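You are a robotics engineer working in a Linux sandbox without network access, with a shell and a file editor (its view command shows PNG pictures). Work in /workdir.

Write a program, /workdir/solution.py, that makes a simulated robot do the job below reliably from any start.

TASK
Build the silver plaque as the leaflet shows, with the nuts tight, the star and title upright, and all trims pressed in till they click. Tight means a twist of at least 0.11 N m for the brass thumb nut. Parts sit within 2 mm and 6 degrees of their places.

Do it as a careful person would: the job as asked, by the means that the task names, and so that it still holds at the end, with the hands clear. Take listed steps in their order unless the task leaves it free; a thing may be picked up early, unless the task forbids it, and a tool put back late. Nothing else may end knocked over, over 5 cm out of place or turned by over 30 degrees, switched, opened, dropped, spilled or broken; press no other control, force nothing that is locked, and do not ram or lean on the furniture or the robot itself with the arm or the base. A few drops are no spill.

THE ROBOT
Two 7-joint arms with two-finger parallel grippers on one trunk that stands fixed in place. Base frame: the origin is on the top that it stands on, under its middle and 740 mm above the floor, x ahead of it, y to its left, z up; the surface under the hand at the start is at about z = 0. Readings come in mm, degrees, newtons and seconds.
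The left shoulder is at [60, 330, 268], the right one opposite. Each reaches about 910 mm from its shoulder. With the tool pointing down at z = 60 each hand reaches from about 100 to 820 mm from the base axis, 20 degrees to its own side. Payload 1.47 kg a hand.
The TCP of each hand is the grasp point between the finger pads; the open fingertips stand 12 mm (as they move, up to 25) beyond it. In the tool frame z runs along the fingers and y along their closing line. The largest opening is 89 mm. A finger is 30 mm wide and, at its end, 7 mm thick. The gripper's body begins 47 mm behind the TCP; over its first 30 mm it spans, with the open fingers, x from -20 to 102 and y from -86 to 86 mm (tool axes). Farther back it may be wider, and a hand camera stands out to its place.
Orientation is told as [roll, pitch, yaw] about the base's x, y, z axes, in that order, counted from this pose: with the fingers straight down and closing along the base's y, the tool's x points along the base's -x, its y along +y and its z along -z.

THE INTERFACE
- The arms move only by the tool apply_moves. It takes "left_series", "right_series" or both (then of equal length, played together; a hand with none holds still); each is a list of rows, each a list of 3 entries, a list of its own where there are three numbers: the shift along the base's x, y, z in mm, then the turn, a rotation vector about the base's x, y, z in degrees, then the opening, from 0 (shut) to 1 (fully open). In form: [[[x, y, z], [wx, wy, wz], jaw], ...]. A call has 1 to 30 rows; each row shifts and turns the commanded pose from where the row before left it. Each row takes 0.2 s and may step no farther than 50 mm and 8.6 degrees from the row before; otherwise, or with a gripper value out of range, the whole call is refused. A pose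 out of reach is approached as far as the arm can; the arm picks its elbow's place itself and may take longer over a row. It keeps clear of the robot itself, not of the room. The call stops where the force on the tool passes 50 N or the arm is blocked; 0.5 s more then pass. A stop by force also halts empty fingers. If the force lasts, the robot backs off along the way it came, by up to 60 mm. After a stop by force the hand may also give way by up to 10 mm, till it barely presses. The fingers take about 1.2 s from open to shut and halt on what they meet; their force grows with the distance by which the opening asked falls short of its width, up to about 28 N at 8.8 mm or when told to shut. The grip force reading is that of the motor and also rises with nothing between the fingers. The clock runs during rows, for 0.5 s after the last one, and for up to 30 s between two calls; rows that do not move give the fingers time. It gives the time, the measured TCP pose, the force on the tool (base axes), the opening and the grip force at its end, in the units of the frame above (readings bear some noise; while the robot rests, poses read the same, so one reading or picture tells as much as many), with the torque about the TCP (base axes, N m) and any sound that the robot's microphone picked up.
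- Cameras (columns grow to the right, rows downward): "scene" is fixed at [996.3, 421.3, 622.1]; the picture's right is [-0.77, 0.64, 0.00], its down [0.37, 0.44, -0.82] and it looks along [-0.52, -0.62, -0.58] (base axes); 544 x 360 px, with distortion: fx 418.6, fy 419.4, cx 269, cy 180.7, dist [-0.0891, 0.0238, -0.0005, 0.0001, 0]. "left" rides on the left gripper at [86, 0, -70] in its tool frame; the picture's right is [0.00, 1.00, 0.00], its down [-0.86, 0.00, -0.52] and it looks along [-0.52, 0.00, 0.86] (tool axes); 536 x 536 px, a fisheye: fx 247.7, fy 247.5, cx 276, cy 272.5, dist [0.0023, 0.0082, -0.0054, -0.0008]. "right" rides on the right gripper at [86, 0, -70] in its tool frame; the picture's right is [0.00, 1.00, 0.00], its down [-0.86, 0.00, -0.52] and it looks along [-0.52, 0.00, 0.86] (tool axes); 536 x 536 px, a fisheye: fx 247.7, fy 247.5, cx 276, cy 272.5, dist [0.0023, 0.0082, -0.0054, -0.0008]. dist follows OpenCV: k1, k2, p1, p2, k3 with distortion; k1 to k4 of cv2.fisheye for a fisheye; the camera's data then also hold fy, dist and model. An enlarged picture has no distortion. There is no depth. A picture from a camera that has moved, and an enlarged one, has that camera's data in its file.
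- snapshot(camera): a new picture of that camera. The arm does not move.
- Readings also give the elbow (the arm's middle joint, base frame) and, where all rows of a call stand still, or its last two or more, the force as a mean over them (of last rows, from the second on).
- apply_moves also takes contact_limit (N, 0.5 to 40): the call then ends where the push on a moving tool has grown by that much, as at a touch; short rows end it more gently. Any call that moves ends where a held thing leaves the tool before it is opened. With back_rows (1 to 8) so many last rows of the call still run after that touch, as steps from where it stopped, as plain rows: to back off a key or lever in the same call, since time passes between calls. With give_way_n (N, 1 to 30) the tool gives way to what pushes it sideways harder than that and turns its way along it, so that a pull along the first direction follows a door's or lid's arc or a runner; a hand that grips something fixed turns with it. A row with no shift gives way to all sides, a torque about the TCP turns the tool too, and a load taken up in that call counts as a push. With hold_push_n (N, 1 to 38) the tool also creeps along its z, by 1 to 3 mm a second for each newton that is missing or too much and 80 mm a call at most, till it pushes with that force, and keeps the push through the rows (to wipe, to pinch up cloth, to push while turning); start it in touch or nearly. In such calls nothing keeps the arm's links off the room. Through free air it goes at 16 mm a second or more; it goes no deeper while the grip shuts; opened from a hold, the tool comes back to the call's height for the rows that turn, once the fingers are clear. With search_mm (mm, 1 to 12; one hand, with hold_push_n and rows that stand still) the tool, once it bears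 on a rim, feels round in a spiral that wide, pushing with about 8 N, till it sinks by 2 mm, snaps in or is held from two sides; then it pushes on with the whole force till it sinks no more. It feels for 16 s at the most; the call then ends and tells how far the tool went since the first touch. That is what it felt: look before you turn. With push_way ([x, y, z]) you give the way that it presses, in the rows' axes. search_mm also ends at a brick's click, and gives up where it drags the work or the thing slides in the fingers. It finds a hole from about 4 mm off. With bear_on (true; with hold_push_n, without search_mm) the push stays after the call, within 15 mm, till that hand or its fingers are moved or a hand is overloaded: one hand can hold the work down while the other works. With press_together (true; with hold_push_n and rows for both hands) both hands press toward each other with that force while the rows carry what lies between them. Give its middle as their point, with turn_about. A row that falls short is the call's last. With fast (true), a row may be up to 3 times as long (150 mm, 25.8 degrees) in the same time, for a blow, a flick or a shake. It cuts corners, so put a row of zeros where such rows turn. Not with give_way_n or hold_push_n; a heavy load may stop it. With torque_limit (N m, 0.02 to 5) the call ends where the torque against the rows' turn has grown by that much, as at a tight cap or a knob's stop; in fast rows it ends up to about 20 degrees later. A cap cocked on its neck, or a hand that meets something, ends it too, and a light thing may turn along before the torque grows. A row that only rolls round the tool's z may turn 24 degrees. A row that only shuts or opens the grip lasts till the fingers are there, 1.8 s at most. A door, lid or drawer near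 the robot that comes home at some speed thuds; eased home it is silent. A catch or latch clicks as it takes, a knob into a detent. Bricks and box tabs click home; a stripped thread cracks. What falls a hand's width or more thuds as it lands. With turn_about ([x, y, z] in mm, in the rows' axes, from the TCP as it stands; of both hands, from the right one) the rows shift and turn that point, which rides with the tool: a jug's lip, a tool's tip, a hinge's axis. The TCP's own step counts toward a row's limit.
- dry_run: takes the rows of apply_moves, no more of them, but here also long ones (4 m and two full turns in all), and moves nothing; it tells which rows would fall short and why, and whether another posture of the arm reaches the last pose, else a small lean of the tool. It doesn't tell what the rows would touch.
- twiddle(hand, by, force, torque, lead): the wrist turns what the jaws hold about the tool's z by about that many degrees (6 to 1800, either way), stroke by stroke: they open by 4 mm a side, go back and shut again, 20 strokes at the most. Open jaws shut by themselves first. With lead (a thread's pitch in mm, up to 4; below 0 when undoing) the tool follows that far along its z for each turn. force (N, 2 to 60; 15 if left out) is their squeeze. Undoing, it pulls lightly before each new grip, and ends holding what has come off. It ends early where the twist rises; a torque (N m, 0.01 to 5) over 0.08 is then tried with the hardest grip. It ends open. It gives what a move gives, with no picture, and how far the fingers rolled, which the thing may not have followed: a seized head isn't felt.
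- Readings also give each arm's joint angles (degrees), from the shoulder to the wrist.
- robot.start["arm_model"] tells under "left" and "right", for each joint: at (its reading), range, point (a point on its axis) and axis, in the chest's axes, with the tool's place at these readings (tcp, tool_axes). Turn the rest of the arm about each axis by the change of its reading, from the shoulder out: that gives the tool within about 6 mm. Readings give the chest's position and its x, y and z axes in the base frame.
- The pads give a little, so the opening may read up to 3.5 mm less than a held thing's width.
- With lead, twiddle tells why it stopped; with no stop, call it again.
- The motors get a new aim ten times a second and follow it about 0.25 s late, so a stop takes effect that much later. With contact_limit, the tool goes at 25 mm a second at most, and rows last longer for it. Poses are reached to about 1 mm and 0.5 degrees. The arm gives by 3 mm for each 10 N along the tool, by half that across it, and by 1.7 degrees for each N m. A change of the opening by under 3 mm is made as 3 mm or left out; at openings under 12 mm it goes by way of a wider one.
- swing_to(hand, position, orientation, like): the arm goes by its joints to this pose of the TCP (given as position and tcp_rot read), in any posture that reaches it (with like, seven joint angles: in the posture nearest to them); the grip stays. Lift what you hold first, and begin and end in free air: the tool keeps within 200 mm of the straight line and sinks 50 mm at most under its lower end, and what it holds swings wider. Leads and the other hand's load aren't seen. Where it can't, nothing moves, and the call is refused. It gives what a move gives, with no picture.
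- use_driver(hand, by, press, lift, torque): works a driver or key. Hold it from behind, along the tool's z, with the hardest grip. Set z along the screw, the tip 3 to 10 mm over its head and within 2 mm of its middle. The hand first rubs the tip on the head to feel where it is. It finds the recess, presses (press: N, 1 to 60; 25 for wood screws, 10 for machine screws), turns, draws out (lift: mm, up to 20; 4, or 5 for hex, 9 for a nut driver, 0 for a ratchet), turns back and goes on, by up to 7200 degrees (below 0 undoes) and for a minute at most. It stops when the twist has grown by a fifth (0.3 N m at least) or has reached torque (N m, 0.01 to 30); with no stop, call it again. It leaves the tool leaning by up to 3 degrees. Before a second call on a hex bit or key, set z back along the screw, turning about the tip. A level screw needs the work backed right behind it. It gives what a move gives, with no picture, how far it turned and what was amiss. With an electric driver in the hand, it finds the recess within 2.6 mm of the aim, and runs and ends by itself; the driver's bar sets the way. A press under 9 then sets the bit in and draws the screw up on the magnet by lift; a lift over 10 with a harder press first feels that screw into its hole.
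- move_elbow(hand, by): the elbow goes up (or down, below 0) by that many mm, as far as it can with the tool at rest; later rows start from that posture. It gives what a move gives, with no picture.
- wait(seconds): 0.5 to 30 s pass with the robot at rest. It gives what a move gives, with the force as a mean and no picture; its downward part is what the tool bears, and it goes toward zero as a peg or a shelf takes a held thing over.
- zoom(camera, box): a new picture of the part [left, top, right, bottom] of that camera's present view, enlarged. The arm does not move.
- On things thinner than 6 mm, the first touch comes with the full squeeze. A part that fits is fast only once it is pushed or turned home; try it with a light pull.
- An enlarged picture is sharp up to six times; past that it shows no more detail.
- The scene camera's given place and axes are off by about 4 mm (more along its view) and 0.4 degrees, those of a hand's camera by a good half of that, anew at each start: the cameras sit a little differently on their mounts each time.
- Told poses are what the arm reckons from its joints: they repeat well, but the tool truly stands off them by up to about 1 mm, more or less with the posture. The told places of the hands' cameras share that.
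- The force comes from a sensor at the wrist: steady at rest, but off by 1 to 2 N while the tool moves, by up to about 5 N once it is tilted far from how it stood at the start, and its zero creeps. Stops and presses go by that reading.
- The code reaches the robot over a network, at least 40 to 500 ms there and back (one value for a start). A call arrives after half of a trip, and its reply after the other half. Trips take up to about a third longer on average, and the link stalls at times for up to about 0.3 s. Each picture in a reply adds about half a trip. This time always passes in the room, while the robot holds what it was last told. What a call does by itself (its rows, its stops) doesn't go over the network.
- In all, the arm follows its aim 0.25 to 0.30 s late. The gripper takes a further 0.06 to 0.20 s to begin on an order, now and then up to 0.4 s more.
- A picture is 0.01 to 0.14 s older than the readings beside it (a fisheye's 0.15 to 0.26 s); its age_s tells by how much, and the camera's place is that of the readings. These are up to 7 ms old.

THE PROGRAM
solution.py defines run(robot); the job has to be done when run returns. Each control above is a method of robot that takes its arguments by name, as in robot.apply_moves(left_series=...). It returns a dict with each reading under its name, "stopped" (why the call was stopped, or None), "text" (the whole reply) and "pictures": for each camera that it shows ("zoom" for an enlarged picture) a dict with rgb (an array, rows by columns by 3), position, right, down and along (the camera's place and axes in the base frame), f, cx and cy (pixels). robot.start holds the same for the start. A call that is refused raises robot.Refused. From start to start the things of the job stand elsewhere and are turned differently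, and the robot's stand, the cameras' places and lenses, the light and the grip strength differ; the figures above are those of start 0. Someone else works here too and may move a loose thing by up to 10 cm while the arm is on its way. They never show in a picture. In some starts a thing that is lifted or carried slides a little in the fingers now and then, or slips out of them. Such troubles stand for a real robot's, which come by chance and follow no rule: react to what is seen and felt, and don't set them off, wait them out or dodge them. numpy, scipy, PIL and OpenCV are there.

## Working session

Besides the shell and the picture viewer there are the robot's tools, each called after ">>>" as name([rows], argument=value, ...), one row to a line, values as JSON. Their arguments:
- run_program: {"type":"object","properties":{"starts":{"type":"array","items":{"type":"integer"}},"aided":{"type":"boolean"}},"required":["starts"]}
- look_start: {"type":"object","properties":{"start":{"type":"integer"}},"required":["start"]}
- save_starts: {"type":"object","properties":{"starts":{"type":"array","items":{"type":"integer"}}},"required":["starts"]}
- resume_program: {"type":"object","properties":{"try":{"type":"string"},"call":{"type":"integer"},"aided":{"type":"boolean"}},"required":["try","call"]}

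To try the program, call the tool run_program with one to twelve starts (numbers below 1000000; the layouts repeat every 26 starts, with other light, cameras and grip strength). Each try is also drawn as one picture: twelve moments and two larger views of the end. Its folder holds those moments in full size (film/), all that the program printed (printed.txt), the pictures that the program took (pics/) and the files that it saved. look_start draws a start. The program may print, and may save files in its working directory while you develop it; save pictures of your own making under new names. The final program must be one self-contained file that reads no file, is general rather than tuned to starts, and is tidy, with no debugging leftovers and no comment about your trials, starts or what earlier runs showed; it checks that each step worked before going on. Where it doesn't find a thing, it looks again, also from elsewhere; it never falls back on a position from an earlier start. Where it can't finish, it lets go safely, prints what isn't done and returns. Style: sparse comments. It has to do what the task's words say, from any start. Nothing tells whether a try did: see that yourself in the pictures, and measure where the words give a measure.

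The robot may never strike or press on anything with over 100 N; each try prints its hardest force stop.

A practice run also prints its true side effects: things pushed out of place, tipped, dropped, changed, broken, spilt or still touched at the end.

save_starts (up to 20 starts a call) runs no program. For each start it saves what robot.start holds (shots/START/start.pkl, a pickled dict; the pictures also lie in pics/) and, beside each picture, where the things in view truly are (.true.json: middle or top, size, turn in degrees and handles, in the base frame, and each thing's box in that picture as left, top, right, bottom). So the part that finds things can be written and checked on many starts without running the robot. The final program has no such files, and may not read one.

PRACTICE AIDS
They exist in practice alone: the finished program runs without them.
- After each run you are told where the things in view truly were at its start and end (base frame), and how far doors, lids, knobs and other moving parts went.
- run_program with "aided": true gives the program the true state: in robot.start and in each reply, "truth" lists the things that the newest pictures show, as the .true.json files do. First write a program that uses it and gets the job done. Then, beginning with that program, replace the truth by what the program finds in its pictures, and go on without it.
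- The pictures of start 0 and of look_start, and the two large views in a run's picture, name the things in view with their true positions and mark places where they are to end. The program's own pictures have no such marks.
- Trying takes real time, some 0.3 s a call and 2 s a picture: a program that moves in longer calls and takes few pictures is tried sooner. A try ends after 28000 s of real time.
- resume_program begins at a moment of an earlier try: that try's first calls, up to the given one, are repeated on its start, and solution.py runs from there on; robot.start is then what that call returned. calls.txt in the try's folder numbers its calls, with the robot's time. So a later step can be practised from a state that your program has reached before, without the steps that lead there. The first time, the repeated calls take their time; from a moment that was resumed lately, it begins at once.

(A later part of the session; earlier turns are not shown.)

```bash
cd /workdir && cat src/f_planning.py src/e_arm.py
```

```text
STEEP = 5.0  # a gap above a thing counts this many times a gap beside it
CORNER = 11.0  # from the middle of a pad to its rounded corner
WRIST_RANGE = 150.0
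PROPPED = 46.0  # the tilt at which a gem rests on its pin and its rim
OFFSETS = {COLLAR: (0, -7, 7, -10, 10), NUT: (0, -5, 5, -9, 9), STAR: (0, -4, 4), TITLE: (0, -6, 6),
           RED_GEM: (-7, 7), BLUE_GEM: (-10, 10)}


@functools.lru_cache(maxsize=None)
def hand_points(gap):
    """Points spread over the hand, in the tool's frame."""
    wide = [BODY, ((28, 108), (-28, 28), (-100, -49)), ((-56, -25), (-30, 30), (-120, -69)),
            ((-48, 48), (-48, 48), (-230, -130))]
    points = np.concatenate([box(*(np.linspace(a, b, int(abs(b - a) / spacing) + 2) for a, b in spans))
                             for k, spans in enumerate(finger_boxes(gap) + wide)
                             for spacing in [4.5 if k in (0, 1, 3, 4) else 14]])
    tips = points[points[:, 2] > tip_reach(gap) - 1]
    points = np.vstack([points, tips - UP * 1.2, tips - UP * 2.5])
    corner = np.maximum(np.c_[abs(points[:, 0]) - CORNER, points[:, 2] - tip_reach(gap) + 4], 0)
    shrink = corner * (1 - 4 / np.maximum(norm(corner), 4))[:, None]
    return points - np.c_[np.sign(points[:, 0]) * shrink[:, 0], 0 * shrink[:, 0], shrink[:, 1]]


class Obstacles:
    """The table, the leaflet's side of it, and upright prisms round the given (pose, points)."""

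    def __init__(self, things):
        ways = np.array([heading(angle) for angle in range(0, 360, 30)])
        self.sides = np.array([ways @ turn(UP * bearing(at[:3, 1])).T for at, _ in things])
        points = [carry(*thing) for thing in things]
        self.limits = np.array([(p @ sides.T).max(0) for p, sides in zip(points, self.sides)])
        self.tops = np.array([p[:, 2].max() for p in points])

    def outside(self, points):
        return ((points @ self.sides.reshape(-1, 3).T).reshape(-1, *self.limits.shape) - self.limits).max(-1)

    def room(self, points):
        free = min((points[:, 0] + 0.27 * points[:, 2] - 295).min(), STEEP * points[:, 2].min())
        low = points[points[:, 2] < self.tops.max() + 5]
        return np.maximum(self.outside(low), STEEP * (low[:, 2:] - self.tops)).min(initial=free)

    def level_under(self, point):
        return self.tops[(self.outside(point[None])[0] < 0) & (self.tops < point[2] + 2)].max(initial=0.0)

    def hand_room(self, goal, *gaps):
        return min(self.room(carry(goal, hand_points(round(gap)))) for gap in gaps)


class Grip:
    """A way to hold a part: the tool's pose at the pick, and the part's pose in the tool's frame.

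    least is the width that is left if the part turns between the pads.
    """

    def __init__(self, kind, goal, held, width, opening, score=0.0):
        self.kind, self.goal, self.held = kind, goal, held
        self.width, self.least, self.opening, self.score = width, width, opening, score


def square_holds(kind, at):
    """(the tool's axes, the part's axes and its point between the pads, width) of the holds that square the part."""
    for angle, width, middle in kind.ways:
        closing = at[:3, :3] @ heading(angle)
        if abs(closing[2]) < (0.36 if kind.period else 0.2):
            axes = tool_axes(bearing(closing) - 90)
            squared = axes.T @ turn(np.degrees(np.cross(closing, axes[:, 1]))) @ at[:3, :3]
            yield axes, squared, middle * heading(angle) + UP * kind.hold, width


def any_holds(kind, at):
    """The same for holds on whatever sides the part turns to the fingers, at the top of its widest place."""
    for axes in map(tool_axes, range(0, 360, 10)):
        lies = axes.T @ at[:3, :3]
        points = kind.points @ lies.T
        sides = [points[abs(points[:, 1] - end) < 0.5] for end in (points[:, 1].min(), points[:, 1].max())]
        top = max(side[:, 2].min() for side in sides)
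        middle = np.mean([side[side[:, 2] < top + 7].mean(0) for side in sides], 0)
        yield axes, lies, np.r_[middle[:2], top] @ lies, np.ptp(points[:, 1])
    # A leaning star can be pinched across its top; it swings upright as it is lifted.
    slope = np.radians(min(tilt_of(at), 180 - tilt_of(at)))
    for side in (-90, 90) * int(kind is STAR and slope > 0.6):
        axes = tool_axes(bearing(at[:3, 2]) + side)
        lies = axes.T @ at[:3, :3]
        top, bottom = (carry(pose(axes=lies), kind.points)[pick(kind.points @ lies[2])] for pick in (np.argmin, np.argmax))
        over, under = 14 / np.tan(slope), kind.height * np.sin(slope)
        yield axes, lies, (top + (0, np.sign(bottom[1] - top[1]) * (over - under) / 2, 8)) @ lies, over + under


def grips(arm, kind, at, holds, obstacles, offsets, depths):
    """The grips from straight above that leave room, with the part so far along and so far up the pads."""
    for (axes, lies, point, width), offset in itertools.product(holds(kind, at), offsets):
        options = []
        for depth, spare in itertools.product(depths, (9.0, 5.0)):
            within = np.array([offset, 0, tip_reach(width) - depth])
            goal = pose(carry(at, point) - axes @ within, axes)
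            if arm.strain(goal) > WRIST_RANGE:
                break
            room = obstacles.hand_room(goal, width + spare, width)
            score = min(room, spare / 2 - 0.5) + 0.8 * depth - 0.08 * abs(offset) - (arm.strain(goal) / 130) ** 4
            if room > 0.7:
                options.append(Grip(kind, goal, pose(within - lies @ point, lies), width, width + spare, score))
            if room > 4:
                break
        if options:
            yield max(options, key=lambda grip: grip.score)


def sheet_grips(arm, sheet, at, obstacles):
    """The grips on the sheet's edges, square to its face, that leave room."""
    floor = carry(at, sheet.points)[:, 2].min()
    for (angle, width, middle, merit), side, (clear, spare) in itertools.product(
            sheet.ways, (-90, 90), ((0.9, 8.0), (0.9, 5.0), (sheet.height / 2, 5.0))):
        held = inverse(pose((*middle, clear + tip_reach(width)), tool_axes(angle + side)))
        goal = at @ inverse(held)
        lowest = carry(goal, hand_points(round(width + spare)))[:, 2].min()
        room = min(obstacles.hand_room(goal, width + spare), STEEP * (lowest - floor))
        if room > 0.7 and arm.strain(goal) < WRIST_RANGE:
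            score = merit + min(room, 2.5) + spare / 4 - clear - (arm.strain(goal) / 130) ** 4
            yield Grip(sheet, goal, held, width, width + spare, score)


def rough_grips(arm, kind, at, obstacles):
    """Grips that only serve to get a part out of a tight place."""
    for grip in grips(arm, kind, at, any_holds, obstacles, (-CORNER, 0, CORNER), (7.0, 5.0, 3.5, 2.2)):
        grip.least, grip.score = np.ptp(kind.points, axis=0).min(), grip.score - grip.width / 2
        yield grip


def drags(arm, kind, at, obstacles):
    """(pose of the shut fingers on the part's top, shift) for short moves of the part, toward more room first."""
    points, middle = carry(at, kind.points), carry(at, kind.middle)
    top = points[points[:, 2] > points[:, 2].max() - 1].mean(0) + UP * tip_reach(0)
    goals = [pose(top + axes @ (x, y, 0), axes) for axes in map(tool_axes, range(0, 360, 15))
             for x in (0, -8, 8) for y in (0, -3, 3)]
    goals = [goal for goal in goals if arm.strain(goal) < 110 and obstacles.hand_room(goal, 0) > 0.7]
    shifts = [length * heading(way) for length in (7, 14) for way in range(0, 360, 20)]
    for shift in sorted(shifts, key=lambda shift: -obstacles.room(middle + shift + ring(20, 0))):
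        if obstacles.room(points + 0.6 * shift + UP) > -1:
            yield from ((goal, shift) for goal in goals if obstacles.hand_room(shifted(goal, shift), 0) > 0.7)


def counter_grip(arm, grip, tool):
    """The arm's grip, from the opposite side, on what the other hand's tool holds."""
    kind, at = grip.kind, tool @ grip.held
    if kind in SHEETS:
        at = at @ pose(UP * SHEET, turn((180, 0, 0)))
        ways = [way for way in kind.ways if abs(heading(way[0]) @ grip.held[1, :3]) > 0.7]
        angle, width, middle, _ = max(ways, key=lambda way: norm(carry(at, (*way[2], 0)) - tool[:3, 3]))
    else:
        angle = bearing(grip.held[0, :3])
        points = kind.points @ turn(UP * angle)
        width, middle = np.ptp(points[:, 0]), (turn(UP * angle) @ (points.min(0) + points.max(0)) / 2)[:2]
    place = (*middle, tip_reach(width) + 3 * (kind in KINDS))
    goal = max((at @ pose(place, tool_axes(angle + side)) for side in (-90, 90)),
               key=lambda goal: (round(goal[2, 0]), -arm.strain(goal)))
    return Grip(kind, goal, inverse(goal) @ at, width, width + (14 if kind in SHEETS else 10))


def righting(grip):
    """The lean that brings the held part nearest to upright with the hand off the floor, and the tilt then left."""
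    tilt = wrap(np.degrees(np.arctan2(grip.held[0, 2], -grip.held[2, 2])) - 30) + 30
    wanted = PROPPED if grip.kind in GEMS and tilt > 62 else 0.0
    part, hand = carry(grip.held, grip.kind.points), hand_points(round(grip.width))
    for lean in np.linspace(np.clip(tilt - wanted, -32, 65), 0, 9):
        up = tool_axes(0, lean)[2]
        if (hand @ up).min() > (part @ up).min() + 1:
            break
    return lean, abs(tilt - lean)


def placings(arm, grip, seat, obstacles):
    """(ease, pose of the tool) for the turns at which the held part can be set on its seat."""
    step = 360 if grip.kind is TITLE else grip.kind.period or 6
    goals = [seat @ flat(0, 0, 0, angle) @ inverse(grip.held) for angle in range(0, 360, step)]
    drop = UP * 7 * (grip.kind in SHEETS)
    options = [(obstacles.hand_room(shifted(goal, drop), grip.width + 4.5, grip.width), goal)
               for goal in goals if arm.strain(goal) < WRIST_RANGE]
    return [(min(room, 3.5) - (arm.strain(goal) / 130) ** 4, goal) for room, goal in options if room > 0.7]


def placeable(arm, options, seat, obstacles):
    """The grips from which the part can be set on its seat, with the ease of that in their score."""
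    eases = {}
    for grip in options:
        key = (grip.width, *grip.held[:3, 3].round(), *grip.held[:2, 0].round() * bool(grip.kind.period))
        if key not in eases:
            eases[key] = max((ease for ease, _ in placings(arm, grip, seat, obstacles)), default=None)
        if eases[key] is not None:
            grip.score += 1.5 * eases[key] - 0.3 * abs(grip.held[0, 3]) * (grip.kind is NUT)
            yield grip


def overhead(arm, place, height=135.0):
    """The pose at which the camera is straight over that place."""
    axes = tool_axes(90 * arm.sign)
    return pose((*place[:2], height) - axes @ (CAMERA[0, 3], 0, 0), axes)


def around(points, margin=8.0):
    low, high = points.min(0) - (margin, margin, 0), points.max(0) + (margin, margin, 0)
    return box(*np.linspace(low, high, 3).T)


class Trouble(Exception):
    """A step did not work."""


SAFE_HEIGHT = 112.0
GIVE = np.array([0.12, 0.12, 0.3])  # mm by which the arm gives for each newton


def finger_boxes(gap):
    """The spans of the pads, their backing and the knuckles, in the tool's frame."""
    tip, half = tip_reach(gap), gap / 2
    return [spans for side in (-1, 1) for spans in (
        ((-15, 15), (side * half, side * (half + 6.5)), (tip - 40, tip)),
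        ((-9, 9), (side * half, side * (half + 12.5)), (tip - 45, tip - 8)),
        ((-15, 15), (side * min(half, 12), side * (1.45 * half + 30)), (-60, tip - 42)))]


BODY = ((-25, 28), (-62, 62), (-130, -45))
WRIST = (0, 0, -247)


def yaw_of_tool(at):
    return yaw_of(at[:3, :3] @ FINGERS_DOWN)


def upright(at, height):
    return pose((*at[:2, 3], height), tool_axes(yaw_of_tool(at)))


def leans(at):
    return bool(at[2, 2] > -0.95)


def cramped(joints):
    """By how many degrees the upper arm is too near to the leaflet's top edge, or wound up too far."""
    inward, down, twist = joints[:3]
    return max(10 - inward, down - inward - 18, abs(down) - 52, abs(twist) - 75)


class Arm:
    """One arm; aim is the pose that it has been told to hold."""

    def __init__(self, rig, side):
        self.rig, self.side = rig, side
        self.mount, self.model = Mount(), rig.reading["arm_model"][side]
        first = View(rig.reading["pictures"][side], self.mount)
        self.lens, self.mount.white = first.lens, white_of(first.rgb)
        self.sign = 1 if side == "left" else -1
        self.shoulder = np.array([60.0, 330.0 * self.sign, 268.0])
        self.opening, self.aim, self.load = self.gap, self.at, None

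    def read(self, name):
        return self.rig.reading[f"{self.side}_{name}"]

    @property
    def at(self):
        axes = Rotation.from_euler("xyz", self.read("tcp_rot"), degrees=True).as_matrix()
        return pose(self.read("position"), axes @ FINGERS_DOWN)

    @property
    def gap(self):
        return self.read("finger_gap")

    @property
    def joints(self):
        return np.array(self.read("joint angles"), float)

    @property
    def force(self):
        return np.array(self.read("ft_force"), float)

    def middle(self, place):
        """The yaw at which the wrist is near the middle of its range, over that place."""
        return 155 * self.sign + bearing(place[:2] - self.shoulder[:2])

    def beyond(self, goal):
        """How far goal lies outside the reach of a nearly straight arm."""
        wrist = carry(goal, WRIST) - self.shoulder
        return norm(wrist[:2]) - 76 - np.sqrt(max(640 ** 2 - wrist[2] ** 2, 0))

    def strain(self, goal):
        return abs(wrap(yaw_of_tool(goal) - self.middle(goal[:3, 3]))) + 360 * (self.beyond(goal) > 0)

    def rates(self, joints):
        """How the tool shifts, in metres, and turns with each joint."""
        moved, axes = np.eye(4), []
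        for angle, at, point, axis in zip(joints, self.model["at"], self.model["point"], self.model["axis"]):
            axes.append((carry(moved, point), moved[:3, :3] @ axis))
            moved = moved @ pose(point, turn(np.multiply(axis, angle - at))) @ inverse(pose(point))
        tcp = carry(moved, self.model["tcp"])
        return np.array([np.r_[np.cross(axis, tcp - point) / 1000, axis] for point, axis in axes]).T

    def cramp(self, joints, rows):
        """How cramped the arm gets on these rows, along which its joints turn as little as they can."""
        worst = cramped(joints)
        for shift, by, _ in rows:
            joints = joints + np.linalg.pinv(self.rates(joints)) @ np.r_[np.degrees(shift) / 1000, by]
            worst = max(worst, cramped(joints))
        return worst

    def swivel(self, goals):
        """Swings the elbow round, with the tool at rest, if the arm would get cramped on its way through the goals."""
        rows = self.rows(goals)
        options = [(self.cramp(self.joints, rows), [])]
        for side in (1, -1) * int(options[0][0] > 0):
            way = [self.joints]
            for count in range(1, 7):
                idle = np.linalg.svd(self.rates(way[-1]))[2][-1]
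                way.append(way[-1] + 22 * side * np.sign(idle[0] - idle[2]) * idle)
                options.append((max(self.cramp(way[-1], rows), -12) + count, way[1:]))
        orientation = Rotation.from_matrix(self.aim[:3, :3] @ FINGERS_DOWN).as_euler("xyz", degrees=True)
        for like in min(options, key=lambda option: option[0])[1]:
            if self.rig.call("swing_to", hand=self.side, position=self.aim[:3, 3].tolist(),
                             orientation=orientation.tolist(), like=like.tolist())["stopped"]:
                self.aim = self.at
                break

    def rows(self, goals, step=48.0, pause=0):
        """Rows from the aim through the goals, which keep the wrist in its range."""
        rows, last = [], self.aim
        near = self.middle(last[:3, 3]) + self.sign * self.joints[6]
        for goal in goals:
            yaws = [around + wrap(yaw_of_tool(a) - around)
                    for a, around in ((last, near), (goal, self.middle(goal[:3, 3])))]
            leans = [turn(-UP * yaw) @ a[:3, :3] for yaw, a in zip(yaws, (last, goal))]
            lean, shift = turn_of(leans[1] @ leans[0].T), goal[:3, 3] - last[:3, 3]
            rolls = norm(shift) + norm(lean) + abs(last[2, 2] + 1) < 1e-6
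            swing = np.hypot(yaws[1] - yaws[0], norm(lean)) / (23.0 if rolls else 8.2)
            count = int(np.ceil(max(norm(shift) / step, swing, 1e-6)))
            axes = [turn(UP * np.interp(k, (0, 1), yaws)) @ turn(lean * k) @ leans[0]
                    for k in np.linspace(0, 1, count + 1)]
            rows += [self.row(shift / count, turn_of(b @ a.T)) for a, b in zip(axes, axes[1:])] + [self.row()] * pause
            last, near = goal, yaws[1]
        return rows

    def row(self, shift=(0, 0, 0), by=(0, 0, 0), opening=None):
        return [[round(float(v), 4) for v in shift], [round(float(v), 4) for v in by],
                float(np.clip((self.opening if opening is None else opening) / 89, 0, 1))]

    def play(self, rows, aim=None, **options):
        """Runs the rows, which end at aim if that is known, and tells why they stopped, if they did."""
        for first in range(0, len(rows), 30):
            stopped = self.rig.call("apply_moves", **{f"{self.side}_series": rows[first:first + 30]},
                                    **options)["stopped"]
            if stopped:
                break
        self.aim = self.at if stopped or aim is None else aim
        if self.load and self.gap < self.load.least - 4:
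            raise Trouble(f"the {self.load.kind.name} has slipped out")
        return stopped

    def off(self, goal, point=(0, 0, 0)):
        """The shift of a point of the tool, and the turn, that are still missing to goal."""
        at = self.at
        return carry(goal, point) - carry(at, point), turn_of(goal[:3, :3] @ at[:3, :3].T)

    def go(self, *goals, step=48.0):
        for _ in range(3):
            stopped = self.play(self.rows(goals, step, 1), goals[-1])
            shift, angle = self.off(goals[-1])
            if stopped or (norm(shift) < 2.5 and norm(angle) < 1.5):
                break
            self.aim, goals = self.at, goals[-1:]
        if stopped or norm(shift) > 4 or norm(angle) > 3:
            raise Trouble(f"the {self.side} hand did not get to {goals[-1][:3, 3].round()}")
        self.aim = nudged(goals[-1], -0.3 * np.r_[shift, angle])

    def travel(self, goal, opening=None, then=()):
        """Goes up, across with the fingers down, and down to goal, with the elbow set for the poses that come then."""
        start = self.aim
        heights = [max(a[2, 3], SAFE_HEIGHT) for a in (start, goal)]
        top = shifted(goal, UP * (heights[1] - goal[2, 3]))
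        up = [shifted(start, UP * (heights[0] - start[2, 3]))] * int(start[2, 3] < SAFE_HEIGHT - 3)
        if abs(self.joints[2]) > 90:
            # Only an arm that is drawn in can unwind.
            up.append(pose(self.shoulder + (330, 0, -30), tool_axes(155 * self.sign)))
        across = [upright(start, heights[0])] * leans(start) + [upright(goal, heights[1]) if leans(goal) else top]
        down = [top] * leans(goal) + [goal] * int(goal[2, 3] < heights[1])
        if opening is not None:
            self.opening = opening
        if self.cramp(self.joints, self.rows([*up, *across, *down, *then])) <= 0:
            self.go(*up, *across, *down)
        else:
            for stage, ahead in ((up, []), (across, across), (down, [*down, *then])):
                if ahead:
                    self.swivel(ahead)
                if stage:
                    self.go(*stage)
        if opening is not None and abs(self.gap - opening) > 2.5:
            self.grip(opening)

    def settle(self, goal, within, point=(0, 0, 25)):
        """Takes out what the arm is still off goal; it ignores steps of a millimetre, so it comes anew."""
        for _ in range(3):
            shift, angle = self.off(goal, point)
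            if norm(shift[:2]) < within and abs(shift[2]) < 0.4 + within and norm(angle) < 0.1 + within:
                break
            shift -= np.cross(np.radians(angle), goal[:3, :3] @ point)
            away = np.cross(UP, heading(bearing(goal[:3, 3] - self.shoulder))) + 3 * UP
            self.play([self.row(0.65 * shift + away, 0.65 * angle + UP), self.row(-away, -UP), self.row()])
        self.aim = goal

    def feel(self, down, limit=2.0, step=1.2, way=-UP):
        """Moves slowly down by so much, and tells whether something was met on the way."""
        goal = shifted(self.aim, way * down)
        return bool(self.play(self.rows([goal], step), goal, contact_limit=limit))

    def rise(self, by=14.0):
        if self.feel(-by, 7.0, 3.5):
            raise Trouble(f"the {self.side} hand is caught")

    def grip(self, opening):
        self.opening = opening
        self.play([self.row()], self.aim)

    def ease(self, rest):
        """Gives way until the force on the tool is back at rest."""
        for _ in range(4):
            if norm(self.force - rest) < 2.5:
                break
            self.play([self.row(GIVE * (self.force - rest)), self.row()])
        self.aim = self.at

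    def search(self, width):
        """Feels round under a light push until the held part sinks in."""
        rest = self.force
        self.play([self.row()] * 3, hold_push_n=8, search_mm=width)
        self.ease(rest)

    def press(self, force, done=lambda: False):
        """Pushes down harder and harder, giving way to the sides, until done() or up to that force."""
        rest = self.force
        for _ in range(8):
            load = self.force - rest
            if done() or (load[2] > force - 2 and norm(load[:2]) < force / 5):
                break
            step = GIVE * (*load[:2], -min(10.0, force - load[2]))
            if self.play([self.row(step / 2)] * 2 + [self.row()], contact_limit=22):
                break
        self.ease(rest)

    def look(self, points=None):
        """A picture of the hand's camera, enlarged round the points if any are given."""
        if points is None:
            picture = self.rig.picture("snapshot", camera=self.side)[self.side]
        else:
            frame = zoom_box(self.lens, carry(inverse(self.at @ CAMERA @ self.mount.fix), points))
            picture = self.rig.picture("zoom", camera=self.side, box=frame)["zoom"]
        view = View(picture, self.mount)
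        view.tool = view.told @ inverse(CAMERA)
        view.hide([carry(view.tool, box(*spans)) for spans in [BODY] + finger_boxes(self.gap)])
        return view

    def look_from(self, goal, points=None, opening=None):
        """Looks from goal, or from as near to it as the arm reaches."""
        inward = heading(bearing(self.shoulder - goal[:3, 3]))
        self.travel(shifted(goal, inward * max(self.beyond(goal) + 12, 0)), opening)
        return self.look(points)


class Rig:
    def __init__(self, robot):
        self.robot, self.reading, self.clicks = robot, dict(robot.start), 0
        self.left, self.right = Arm(self, "left"), Arm(self, "right")

    def ask(self, name, **arguments):
        try:
            reply = getattr(self.robot, name)(**arguments)
        except self.robot.Refused as refusal:
            raise Trouble(f"{name} was refused: {refusal}") from refusal
        self.clicks += sum(line.startswith("heard") and ("snap" in line or "click" in line)
                           for line in reply["text"].splitlines())
        return reply

    def call(self, name, **arguments):
        self.reading = self.ask(name, **arguments)
        return self.reading

    def picture(self, name, **arguments):
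        return self.ask(name, **arguments)["pictures"]
```

```bash
cd /workdir && cat dev/brief.sh; ls runs | tail -20; ls runs/039_start118; grep -n "step\|collar\|plaque" runs/039_start118/log.txt | head -60
```

```text
#!/bin/bash
# brief.sh run from_pattern n
grep -v "^#\|   fit" runs/$1/log.txt | awk -v p="$2" 'index($0,p){f=1} f' | sed 's/   pic //; s/_look_from//; s/\[.put.*//; s/ from \[.*//; s/  */ /g' | cut -c1-110 | head -${3:-60} | tr '\n' ';' | cut -c1-${4:-1800}; echo; echo
038_start100
038_start101
038_start102
038_start103
038_start104
038_start105
038_start106
038_start107
038_start108
038_start109
038_start110
038_start111
039_start112
039_start113
039_start114
039_start115
039_start116
039_start117
039_start118
039_start119
001_look_from.png
001_look_from.view
002_overviews.png
002_overviews.view
003_look_from.png
003_look_from.view
004_look_from.png
004_look_from.view
005_look_from.png
005_look_from.view
006_look_from.png
006_look_from.view
007_look_from.png
007_look_from.view
008_look_from.png
008_look_from.view
009_overviews.png
009_overviews.view
010_look_from.png
010_look_from.view
011_look_from.png
011_look_from.view
012_look_from.png
012_look_from.view
013_look_from.png
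013_look_from.view
014_look_from.png
014_look_from.view
015_look_from.png
015_look_from.view
016_look_from.png
016_look_from.view
017_look_from.png
017_look_from.view
018_look_from.png
018_look_from.view
019_look_from.png
019_look_from.view
020_look_from.png
020_look_from.view
021_look_from.png
021_look_from.view
022_look_from.png
022_look_from.view
023_look_from.png
023_look_from.view
024_look_from.png
024_look_from.view
025_look_from.png
025_look_from.view
026_look_from.png
026_look_from.view
027_look_from.png
027_look_from.view
028_look_from.png
028_look_from.view
029_look_from.png
029_look_from.view
030_look_from.png
030_look_from.view
031_look_from.png
031_look_from.view
032_look_from.png
032_look_from.view
033_look_from.png
033_look_from.view
034_look_from.png
034_look_from.view
035_look_from.png
035_look_from.view
036_look_from.png
036_look_from.view
037_look_from.png
037_look_from.view
038_look_from.png
038_look_from.view
039_look_from.png
039_look_from.view
040_look_from.png
040_look_from.view
041_look_from.png
041_look_from.view
042_look_from.png
042_look_from.view
043_look_from.png
043_look_from.view
044_look_from.png
044_look_from.view
045_look_from.png
045_look_from.view
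046_look_from.png
046_look_from.view
047_look_from.png
047_look_from.view
048_look_from.png
048_look_from.view
049_look_from.png
049_look_from.view
050_look_from.png
050_look_from.view
051_look_from.png
051_look_from.view
052_look_from.png
052_look_from.view
053_look_from.png
053_look_from.view
054_look_from.png
054_look_from.view
055_look_from.png
055_look_from.view
056_confirm.png
056_confirm.view
057_look_from.png
057_look_from.view
058_look_from.png
058_look_from.view
059_look_from.png
059_look_from.view
060_confirm.png
060_confirm.view
061_look_from.png
061_look_from.view
062_look_from.png
062_look_from.view
063_look_from.png
063_look_from.view
064_look_from.png
064_look_from.view
065_look_from.png
065_look_from.view
066_look_from.png
066_look_from.view
067_look_from.png
067_look_from.view
068_look_from.png
068_look_from.view
069_look_from.png
069_look_from.view
070_look_from.png
070_look_from.view
071_look_from.png
071_look_from.view
072_check_held.png
072_check_held.view
073_sight.png
073_sight.view
074_look_from.png
074_look_from.view
075_look_from.png
075_look_from.view
076_check_held.png
076_check_held.view
077_sight.png
077_sight.view
078_look_from.png
078_look_from.view
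079_overviews.png
079_overviews.view
080_look_from.png
080_look_from.view
081_look_from.png
081_look_from.view
082_check_held.png
082_check_held.view
083_sight.png
083_sight.view
084_look_from.png
084_look_from.view
085_look_from.png
085_look_from.view
086_check_held.png
086_check_held.view
087_sight.png
087_sight.view
088_look_from.png
088_look_from.view
089_look_from.png
089_look_from.view
090_check_held.png
090_check_held.view
091_sight.png
091_sight.view
092_look_from.png
092_look_from.view
093_look_from.png
093_look_from.view
094_check_held.png
094_check_held.view
095_sight.png
095_sight.view
096_look_from.png
096_look_from.view
097_look_from.png
097_look_from.view
098_look_from.png
098_look_from.view
099_look_from.png
099_look_from.view
100_look_from.png
100_look_from.view
101_look_from.png
101_look_from.view
102_look_from.png
102_look_from.view
103_look_from.png
103_look_from.view
104_confirm.png
104_confirm.view
105_look_from.png
105_look_from.view
106_check_held.png
106_check_held.view
107_sight.png
107_sight.view
108_confirm.png
108_confirm.view
109_look_from.png
109_look_from.view
110_check_held.png
110_check_held.view
111_sight.png
111_sight.view
112_confirm.png
112_confirm.view
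113_look_from.png
113_look_from.view
114_check_held.png
114_check_held.view
115_sight.png
115_sight.view
116_confirm.png
116_confirm.view
117_look_from.png
117_look_from.view
118_check_held.png
118_check_held.view
119_sight.png
119_sight.view
120_look_from.png
120_look_from.view
121_look_from.png
121_look_from.view
122_look_from.png
122_look_from.view
123_look_from.png
123_look_from.view
124_look_from.png
124_look_from.view
125_look_from.png
125_look_from.view
126_look_from.png
126_look_from.view
127_look_from.png
127_look_from.view
128_confirm.png
128_confirm.view
129_look_from.png
129_look_from.view
130_check_held.png
130_check_held.view
131_sight.png
131_sight.view
132_confirm.png
132_confirm.view
133_look_from.png
133_look_from.view
134_look_from.png
134_look_from.view
135_look_from.png
135_look_from.view
136_look_from.png
136_look_from.view
137_look_from.png
137_look_from.view
138_look_from.png
138_look_from.view
139_look_from.png
139_look_from.view
140_look_from.png
140_look_from.view
141_look_from.png
141_look_from.view
142_look_from.png
142_look_from.view
143_look_from.png
143_look_from.view
144_look_from.png
144_look_from.view
145_look_from.png
145_look_from.view
146_look_from.png
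146_look_from.view
147_look_from.png
147_look_from.view
148_confirm.png
148_confirm.view
149_look_from.png
149_look_from.view
150_look_from.png
150_look_from.view
151_look_from.png
151_look_from.view
152_confirm.png
152_confirm.view
153_look_from.png
153_look_from.view
154_look_from.png
154_look_from.view
155_look_from.png
155_look_from.view
156_confirm.png
156_confirm.view
157_look_from.png
157_look_from.view
158_look_from.png
158_look_from.view
159_look_from.png
159_look_from.view
160_look_from.png
160_look_from.view
161_look_from.png
161_look_from.view
162_look_from.png
162_look_from.view
163_look_from.png
163_look_from.view
164_look_from.png
164_look_from.view
165_look_from.png
165_look_from.view
166_look_from.png
166_look_from.view
167_look_from.png
167_look_from.view
168_look_from.png
168_look_from.view
169_look_from.png
169_look_from.view
170_look_from.png
170_look_from.view
171_look_from.png
171_look_from.view
172_look_from.png
172_look_from.view
173_look_from.png
173_look_from.view
174_look_from.png
174_look_from.view
175_look_from.png
175_look_from.view
176_look_from.png
176_look_from.view
177_look_from.png
177_look_from.view
178_look_from.png
178_look_from.view
179_look_from.png
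179_look_from.view
180_look_from.png
180_look_from.view
181_look_from.png
181_look_from.view
182_look_from.png
182_look_from.view
183_look_from.png
183_look_from.view
184_look_from.png
184_look_from.view
185_look_from.png
185_look_from.view
186_look_from.png
186_look_from.view
187_look_from.png
187_look_from.view
188_look_from.png
188_look_from.view
189_look_from.png
189_look_from.view
190_confirm.png
190_confirm.view
191_look_from.png
191_look_from.view
192_look_from.png
192_look_from.view
193_look_from.png
193_look_from.view
194_confirm.png
194_confirm.view
195_look_from.png
195_look_from.view
196_look_from.png
196_look_from.view
197_look_from.png
197_look_from.view
198_confirm.png
198_confirm.view
199_look_from.png
199_look_from.view
200_overviews.png
200_overviews.view
201_look_from.png
201_look_from.view
202_look_from.png
202_look_from.view
203_look_from.png
203_look_from.view
204_look_from.png
204_look_from.view
205_look_from.png
205_look_from.view
206_look_from.png
206_look_from.view
207_look_from.png
207_look_from.view
208_look_from.png
208_look_from.view
209_look_from.png
209_look_from.view
210_look_from.png
210_look_from.view
211_look_from.png
211_look_from.view
212_look_from.png
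212_look_from.view
213_look_from.png
213_look_from.view
214_look_from.png
214_look_from.view
215_look_from.png
215_look_from.view
216_look_from.png
216_look_from.view
217_look_from.png
217_look_from.view
218_look_from.png
218_look_from.view
219_confirm.png
219_confirm.view
220_look_from.png
220_look_from.view
221_look_from.png
221_look_from.view
222_look_from.png
222_look_from.view
223_confirm.png
223_confirm.view
224_look_from.png
224_look_from.view
225_look_from.png
225_look_from.view
226_look_from.png
226_look_from.view
227_confirm.png
227_confirm.view
228_look_from.png
228_look_from.view
229_look_from.png
229_look_from.view
230_look_from.png
230_look_from.view
231_look_from.png
231_look_from.view
232_look_from.png
232_look_from.view
233_look_from.png
233_look_from.view
234_look_from.png
234_look_from.view
235_look_from.png
235_look_from.view
236_look_from.png
236_look_from.view
237_look_from.png
237_look_from.view
238_look_from.png
238_look_from.view
239_look_from.png
239_look_from.view
240_look_from.png
240_look_from.view
241_look_from.png
241_look_from.view
242_look_from.png
242_look_from.view
243_look_from.png
243_look_from.view
244_look_from.png
244_look_from.view
245_look_from.png
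245_look_from.view
246_look_from.png
246_look_from.view
247_look_from.png
247_look_from.view
248_look_from.png
248_look_from.view
249_look_from.png
249_look_from.view
250_look_from.png
250_look_from.view
251_look_from.png
251_look_from.view
252_look_from.png
252_look_from.view
253_look_from.png
253_look_from.view
254_look_from.png
254_look_from.view
255_look_from.png
255_look_from.view
256_confirm.png
256_confirm.view
257_look_from.png
257_look_from.view
258_look_from.png
258_look_from.view
259_look_from.png
259_look_from.view
260_look_from.png
260_look_from.view
261_look_from.png
261_look_from.view
262_look_from.png
262_look_from.view
263_look_from.png
263_look_from.view
264_look_from.png
264_look_from.view
265_look_from.png
265_look_from.view
266_look_from.png
266_look_from.view
267_look_from.png
267_look_from.view
268_look_from.png
268_look_from.view
269_look_from.png
269_look_from.view
270_look_from.png
270_look_from.view
271_look_from.png
271_look_from.view
272_look_from.png
272_look_from.view
273_look_from.png
273_look_from.view
274_look_from.png
274_look_from.view
275_look_from.png
275_look_from.view
276_look_from.png
276_look_from.view
277_confirm.png
277_confirm.view
278_look_from.png
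278_look_from.view
279_look_from.png
279_look_from.view
280_look_from.png
280_look_from.view
281_confirm.png
281_confirm.view
282_look_from.png
282_look_from.view
283_look_from.png
283_look_from.view
284_look_from.png
284_look_from.view
285_confirm.png
285_confirm.view
286_look_from.png
286_look_from.view
287_look_from.png
287_look_from.view
288_look_from.png
288_look_from.view
289_confirm.png
289_confirm.view
290_look_from.png
290_look_from.view
291_look_from.png
291_look_from.view
292_look_from.png
292_look_from.view
293_confirm.png
293_confirm.view
294_look_from.png
294_look_from.view
295_look_from.png
295_look_from.view
296_look_from.png
296_look_from.view
297_confirm.png
297_confirm.view
298_look_from.png
298_look_from.view
299_look_from.png
299_look_from.view
300_look_from.png
300_look_from.view
301_look_from.png
301_look_from.view
302_look_from.png
302_look_from.view
303_look_from.png
303_look_from.view
304_look_from.png
304_look_from.view
305_look_from.png
305_look_from.view
306_look_from.png
306_look_from.view
307_look_from.png
307_look_from.view
308_look_from.png
308_look_from.view
309_look_from.png
309_look_from.view
310_look_from.png
310_look_from.view
311_look_from.png
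311_look_from.view
312_look_from.png
312_look_from.view
313_look_from.png
313_look_from.view
314_look_from.png
314_look_from.view
315_look_from.png
315_look_from.view
316_look_from.png
316_look_from.view
317_look_from.png
317_look_from.view
318_look_from.png
318_look_from.view
319_look_from.png
319_look_from.view
320_look_from.png
320_look_from.view
321_look_from.png
321_look_from.view
322_look_from.png
322_look_from.view
323_look_from.png
323_look_from.view
324_look_from.png
324_look_from.view
325_look_from.png
325_look_from.view
326_look_from.png
326_look_from.view
327_look_from.png
327_look_from.view
328_confirm.png
328_confirm.view
329_look_from.png
329_look_from.view
330_look_from.png
330_look_from.view
331_look_from.png
331_look_from.view
332_confirm.png
332_confirm.view
333_look_from.png
333_look_from.view
334_look_from.png
334_look_from.view
335_look_from.png
335_look_from.view
336_look_from.png
336_look_from.view
337_look_from.png
337_look_from.view
338_look_from.png
338_look_from.view
339_look_from.png
339_look_from.view
340_confirm.png
340_confirm.view
341_look_from.png
341_look_from.view
342_look_from.png
342_look_from.view
343_look_from.png
343_look_from.view
344_look_from.png
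344_look_from.view
345_look_from.png
345_look_from.view
346_look_from.png
346_look_from.view
347_look_from.png
347_look_from.view
348_confirm.png
348_confirm.view
349_look_from.png
349_look_from.view
350_look_from.png
350_look_from.view
351_look_from.png
351_look_from.view
352_look_from.png
352_look_from.view
353_look_from.png
353_look_from.view
354_look_from.png
354_look_from.view
355_look_from.png
355_look_from.view
356_confirm.png
356_confirm.view
357_look_from.png
357_look_from.view
358_look_from.png
358_look_from.view
359_look_from.png
359_look_from.view
360_look_from.png
360_look_from.view
361_look_from.png
361_look_from.view
362_look_from.png
362_look_from.view
363_look_from.png
363_look_from.view
364_confirm.png
364_confirm.view
365_look_from.png
365_look_from.view
366_look_from.png
366_look_from.view
367_look_from.png
367_look_from.view
368_look_from.png
368_look_from.view
369_look_from.png
369_look_from.view
370_look_from.png
370_look_from.view
371_look_from.png
371_look_from.view
372_confirm.png
372_confirm.view
373_look_from.png
373_look_from.view
374_look_from.png
374_look_from.view
375_look_from.png
375_look_from.view
376_look_from.png
376_look_from.view
377_look_from.png
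377_look_from.view
378_look_from.png
378_look_from.view
379_look_from.png
379_look_from.view
380_confirm.png
380_confirm.view
calls.txt
film
film.png
fits.pkl
locs.pkl
log.txt
pics
printed.txt
solution.py
state00.pkl
state01.pkl
state02.pkl
state03.pkl
state04.pkl
state05.pkl
state06.pkl
state07.pkl
state08.pkl
state09.pkl
state10.pkl
state11.pkl
state12.pkl
state13.pkl
state14.pkl
state15.pkl
state16.pkl
state17.pkl
state18.pkl
state19.pkl
state20.pkl
state21.pkl
state22.pkl
state23.pkl
1:==== step 0 finding the parts after call 0 real 0
30:   fit fit_about<fit_plaque<see_plaque [435.11  14.3    0.6 ] tilt 0 yaw 5.5 d [-0.89  1.16  0.6   0.    0.   -0.45] q 0.89
31:   fit fit_about<fit_plaque<see_plaque [435.11  14.3    0.6 ] tilt 0 yaw 5.5 d [-0.89  1.16  0.6   0.    0.   -0.45] q 0.89
96:   LOCATE collar [573.15  89.79   0.81] tilt 0 yaw 0.0 q 0.68 from [575.   89.3  10. ]
103:   LOCATE collar [617.68 162.47   0.83] tilt 0 yaw 0.0 q 0.66 from [618.8 161.9  10. ]
117:   LOCATE collar [547.72 184.62   7.5 ] tilt 0 yaw 0.0 q 0.79 from [548.  183.5  10. ]
124:   LOCATE collar [554.7  305.99   6.96] tilt 0 yaw 0.0 q 0.81 from [555.8 305.9  10. ]
135:==== step 1 setting the small parts upright after call 113 real 191
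177:==== step 2 readying the right hand after call 148 real 262
197:==== step 3 brown card after call 163 real 282
212:   fit fit_about<fit_plaque<see_plaque [434.03  13.9   -0.53] tilt 0 yaw -175.2 d [-1.08 -0.4  -0.53  0.    0.   -0.71] q 0.88
213:   fit fit_about<fit_plaque<see_plaque [434.03  13.9   -0.53] tilt 0 yaw -175.2 d [-1.08 -0.4  -0.53  0.    0.   -0.71] q 0.88
232:==== step 4 mirror tile after call 186 real 322
247:   fit fit_about<fit_plaque<see_plaque [433.91  14.04  -0.93] tilt 0 yaw -175.3 d [ 0.48 -0.16 -0.93  0.    0.    0.04] q 0.84
248:   fit fit_about<fit_plaque<see_plaque [433.91  14.04  -0.93] tilt 0 yaw -175.3 d [ 0.48 -0.16 -0.93  0.    0.    0.04] q 0.84
264:==== step 5 black card after call 206 real 356
278:!!!! TROUBLE the black card has slipped out ['lay', 'drop_in', 'bring', 'see_plaque', 'fit_plaque', 'look_from', 'travel', 'go', 'play']
297:   fit fit_about<fit_plaque<see_plaque [434.1   13.85   0.03] tilt 0 yaw -175.3 d [-0.1   0.57  0.03  0.    0.    0.22] q 0.87
298:   fit fit_about<fit_plaque<see_plaque [434.1   13.85   0.03] tilt 0 yaw -175.3 d [-0.1   0.57  0.03  0.    0.    0.22] q 0.87
314:==== step 6 blue card after call 238 real 415
329:   fit fit_about<fit_plaque<see_plaque [432.94  14.2   -0.36] tilt 0 yaw -175.2 d [ 0.13  0.04 -0.36  0.    0.    0.24] q 0.88
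330:   fit fit_about<fit_plaque<see_plaque [432.94  14.2   -0.37] tilt 0 yaw -175.2 d [ 0.14  0.04 -0.37  0.    0.    0.24] q 0.88
347:==== step 7 red card after call 259 real 454
362:   fit fit_about<fit_plaque<see_plaque [433.37  14.11  -0.45] tilt 0 yaw -175.2 d [ 0.9  -0.99 -0.45  0.    0.    0.19] q 0.88
363:   fit fit_about<fit_plaque<see_plaque [433.37  14.12  -0.45] tilt 0 yaw -175.2 d [ 0.9  -0.99 -0.45  0.    0.    0.19] q 0.88
382:==== step 8 silver card after call 282 real 500
400:   fit fit_about<fit_plaque<see_plaque [433.28  14.06  -0.34] tilt 0 yaw -175.2 d [ 0.9  -0.36 -0.34  0.    0.    0.1 ] q 0.87
401:   fit fit_about<fit_plaque<see_plaque [433.27  14.06  -0.33] tilt 0 yaw -175.2 d [ 0.9  -0.36 -0.33  0.    0.    0.1 ] q 0.87
417:==== step 9 parking the right hand after call 305 real 547
419:==== step 10 collar after call 306 real 550
422:   fit fit_about<fit_plaque<see_plaque [435.36  14.44   1.35] tilt 0 yaw -174.4 d [ 2.51 -0.46  1.35  0.    0.    0.85] q 0.88
423:   fit fit_about<fit_plaque<see_plaque [435.36  14.44   1.35] tilt 0 yaw -174.4 d [ 2.51 -0.46  1.35  0.    0.    0.85] q 0.88
429:#314 506s l press<put_collar 3 [381.2, -27.1, 86.3] [-0.1, -0.2, 89.8] F [-2.6, 1.0, 4.9] Tz -0.01 gap 8.8 1.2 q [68, 15, -20, 125, 7, 42, -48] 
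430:#315 507s l press<put_collar 3 [380.6, -26.4, 82.2] [-0.1, -0.2, 89.8] F [-2.1, -0.6, 1.1] Tz 0.0 gap 8.8 0.8 q [68, 15, -20, 125, 8, 41, -48] 
431:#316 508s l press<put_collar 3 [380.8, -25.6, 79.7] [-0.1, -0.2, 89.8] F [-1.0, 0.0, 0.7] Tz 0.0 gap 8.8 0.6 q [68, 15, -20, 126, 8, 40, -48] 
432:#317 510s l press<put_collar 3 [380.4, -25.6, 76.2] [-0.1, -0.2, 89.8] F [-0.1, -0.2, 0.5] Tz 0.0 gap 8.8 0.3 q [68, 16, -20, 126, 8, 40, -48] 
433:#318 511s l press<put_collar 3 [380.4, -25.7, 72.6] [-0.1, -0.2, 89.8] F [-0.4, 0.3, 0.2] Tz -0.01 gap 8.8 0.1 q [68, 16, -20, 126, 8, 40, -48] 
434:#319 512s l press<put_collar 3 [380.5, -26.2, 71.1] [-0.1, -0.1, 89.8] F [-2.2, -0.9, 2.8] Tz -0.01 gap 8.8 0.7 q [68, 16, -20, 126, 8, 39, -48] 
435:#320 513s l press<put_collar 3 [380.5, -26.3, 71.0] [-0.1, -0.1, 89.8] F [-3.2, 1.6, 7.0] Tz -0.02 gap 8.8 1.5 q [68, 16, -20, 126, 8, 39, -48] 
436:#321 514s l press<put_collar 3 [380.6, -26.4, 70.9] [-0.1, -0.2, 89.9] F [-4.3, 2.4, 9.6] Tz -0.01 gap 8.8 0.8 q [68, 16, -20, 126, 8, 39, -48] 
437:#322 516s l ease<press<put_collar 2 [380.4, -26.3, 71.0] [-0.2, -0.1, 89.9] F [-1.0, -0.7, 4.6] Tz 0.0 gap 8.8 1.0 q [68, 16, -20, 126, 8, 39, -48] 
438:#323 516s l ease<press<put_collar 2 [380.1, -26.1, 71.0] [-0.2, -0.1, 89.9] F [0.7, -1.3, 3.1] Tz 0.0 gap 8.5 0.1 q [68, 16, -20, 126, 8, 39, -48] 
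439:#324 518s l ease<press<put_collar 2 [379.9, -25.7, 71.0] [-0.1, -0.2, 89.8] F [-0.4, -0.2, 1.5] Tz 0.0 gap 8.8 0.1 q [68, 16, -20, 126, 8, 39, -48] 
440:#325 519s l feel<rise<put_collar 4 [380.1, -25.4, 85.1] [-0.2, -0.2, 89.8] F [0.0, -0.1, 0.0] Tz -0.01 gap 8.8 0.1 q [68, 14, -20, 126, 7, 41, -47] 
441:!!!! TROUBLE the collar is 8.2 mm off its height ['put_collar']
447:   fit fit_about<fit_plaque<see_plaque [434.89  13.94   0.1 ] tilt 0 yaw -174.4 d [-0.46 -0.5   0.1   0.    0.    0.01] q 0.89
448:   fit fit_about<fit_plaque<see_plaque [434.9   13.94   0.1 ] tilt 0 yaw -174.4 d [-0.46 -0.5   0.1   0.    0.    0.01] q 0.89
454:#336 534s l press<put_collar 3 [381.1, -26.8, 84.1] [-0.1, -0.2, 90.0] F [-2.2, -0.4, 1.5] Tz -0.01 gap 9.5 1.3 q [68, 15, -20, 125, 7, 41, -47] 
455:#337 535s l press<put_collar 3 [381.2, -26.4, 80.4] [0.0, -0.2, 90.1] F [-2.4, -0.2, 1.8] Tz -0.01 gap 9.5 1.3 q [67, 15, -20, 125, 8, 41, -47] 
456:#338 536s l press<put_collar 3 [381.2, -26.6, 77.9] [-0.1, -0.2, 90.1] F [-0.6, -0.4, 0.7] Tz 0.0 gap 9.5 0.7 q [67, 16, -20, 125, 8, 40, -47] 
457:#339 537s l press<put_collar 3 [381.0, -26.5, 75.0] [-0.1, -0.2, 90.1] F [-0.3, 0.1, 0.4] Tz 0.0 gap 9.2 0.2 q [67, 16, -20, 126, 8, 40, -48] 
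458:#340 539s l press<put_collar 3 [381.1, -26.1, 72.0] [-0.1, -0.2, 90.1] F [-1.4, -0.7, 1.0] Tz 0.0 gap 9.5 1.1 q [67, 16, -19, 126, 8, 39, -48] 
459:#341 540s l press<put_collar 3 [380.9, -26.1, 71.0] [-0.1, -0.1, 90.1] F [-1.9, 1.0, 4.7] Tz -0.01 gap 9.5 1.0 q [67, 16, -19, 126, 8, 39, -48] 
460:#342 541s l press<put_collar 3 [381.0, -26.2, 71.0] [-0.1, -0.1, 90.1] F [-3.7, 2.6, 9.5] Tz -0.01 gap 9.5 0.8 q [67, 16, -19, 126, 8, 39, -48] 
461:#343 542s l press<put_collar 3 [381.0, -26.3, 71.0] [-0.1, -0.1, 90.1] F [-3.5, 2.5, 9.4] Tz -0.01 gap 9.5 0.6 q [67, 16, -19, 126, 8, 39, -48] 
462:#344 543s l ease<press<put_collar 2 [380.8, -26.2, 71.0] [-0.2, 0.0, 90.1] F [-1.0, -0.1, 4.4] Tz 0.0 gap 9.5 0.3 q [67, 16, -19, 126, 8, 39, -48] 
463:#345 544s l ease<press<put_collar 2 [380.5, -26.1, 71.1] [-0.2, -0.1, 90.1] F [1.0, -1.5, 3.2] Tz 0.01 gap 9.2 0.1 q [67, 16, -19, 126, 8, 39, -48] 
464:#346 545s l ease<press<put_collar 2 [380.2, -25.6, 71.2] [-0.1, -0.2, 90.1] F [0.0, -0.2, 1.8] Tz 0.0 gap 9.2 0.1 q [67, 16, -19, 126, 8, 39, -48] 
465:#347 547s l feel<rise<put_collar 4 [380.6, -25.6, 85.2] [-0.2, -0.1, 90.1] F [0.0, -0.4, 0.3] Tz -0.01 gap 9.2 0.1 q [67, 14, -20, 126, 7, 41, -47] 
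466:!!!! TROUBLE the collar is 8.0 mm off its height ['put_collar']
```

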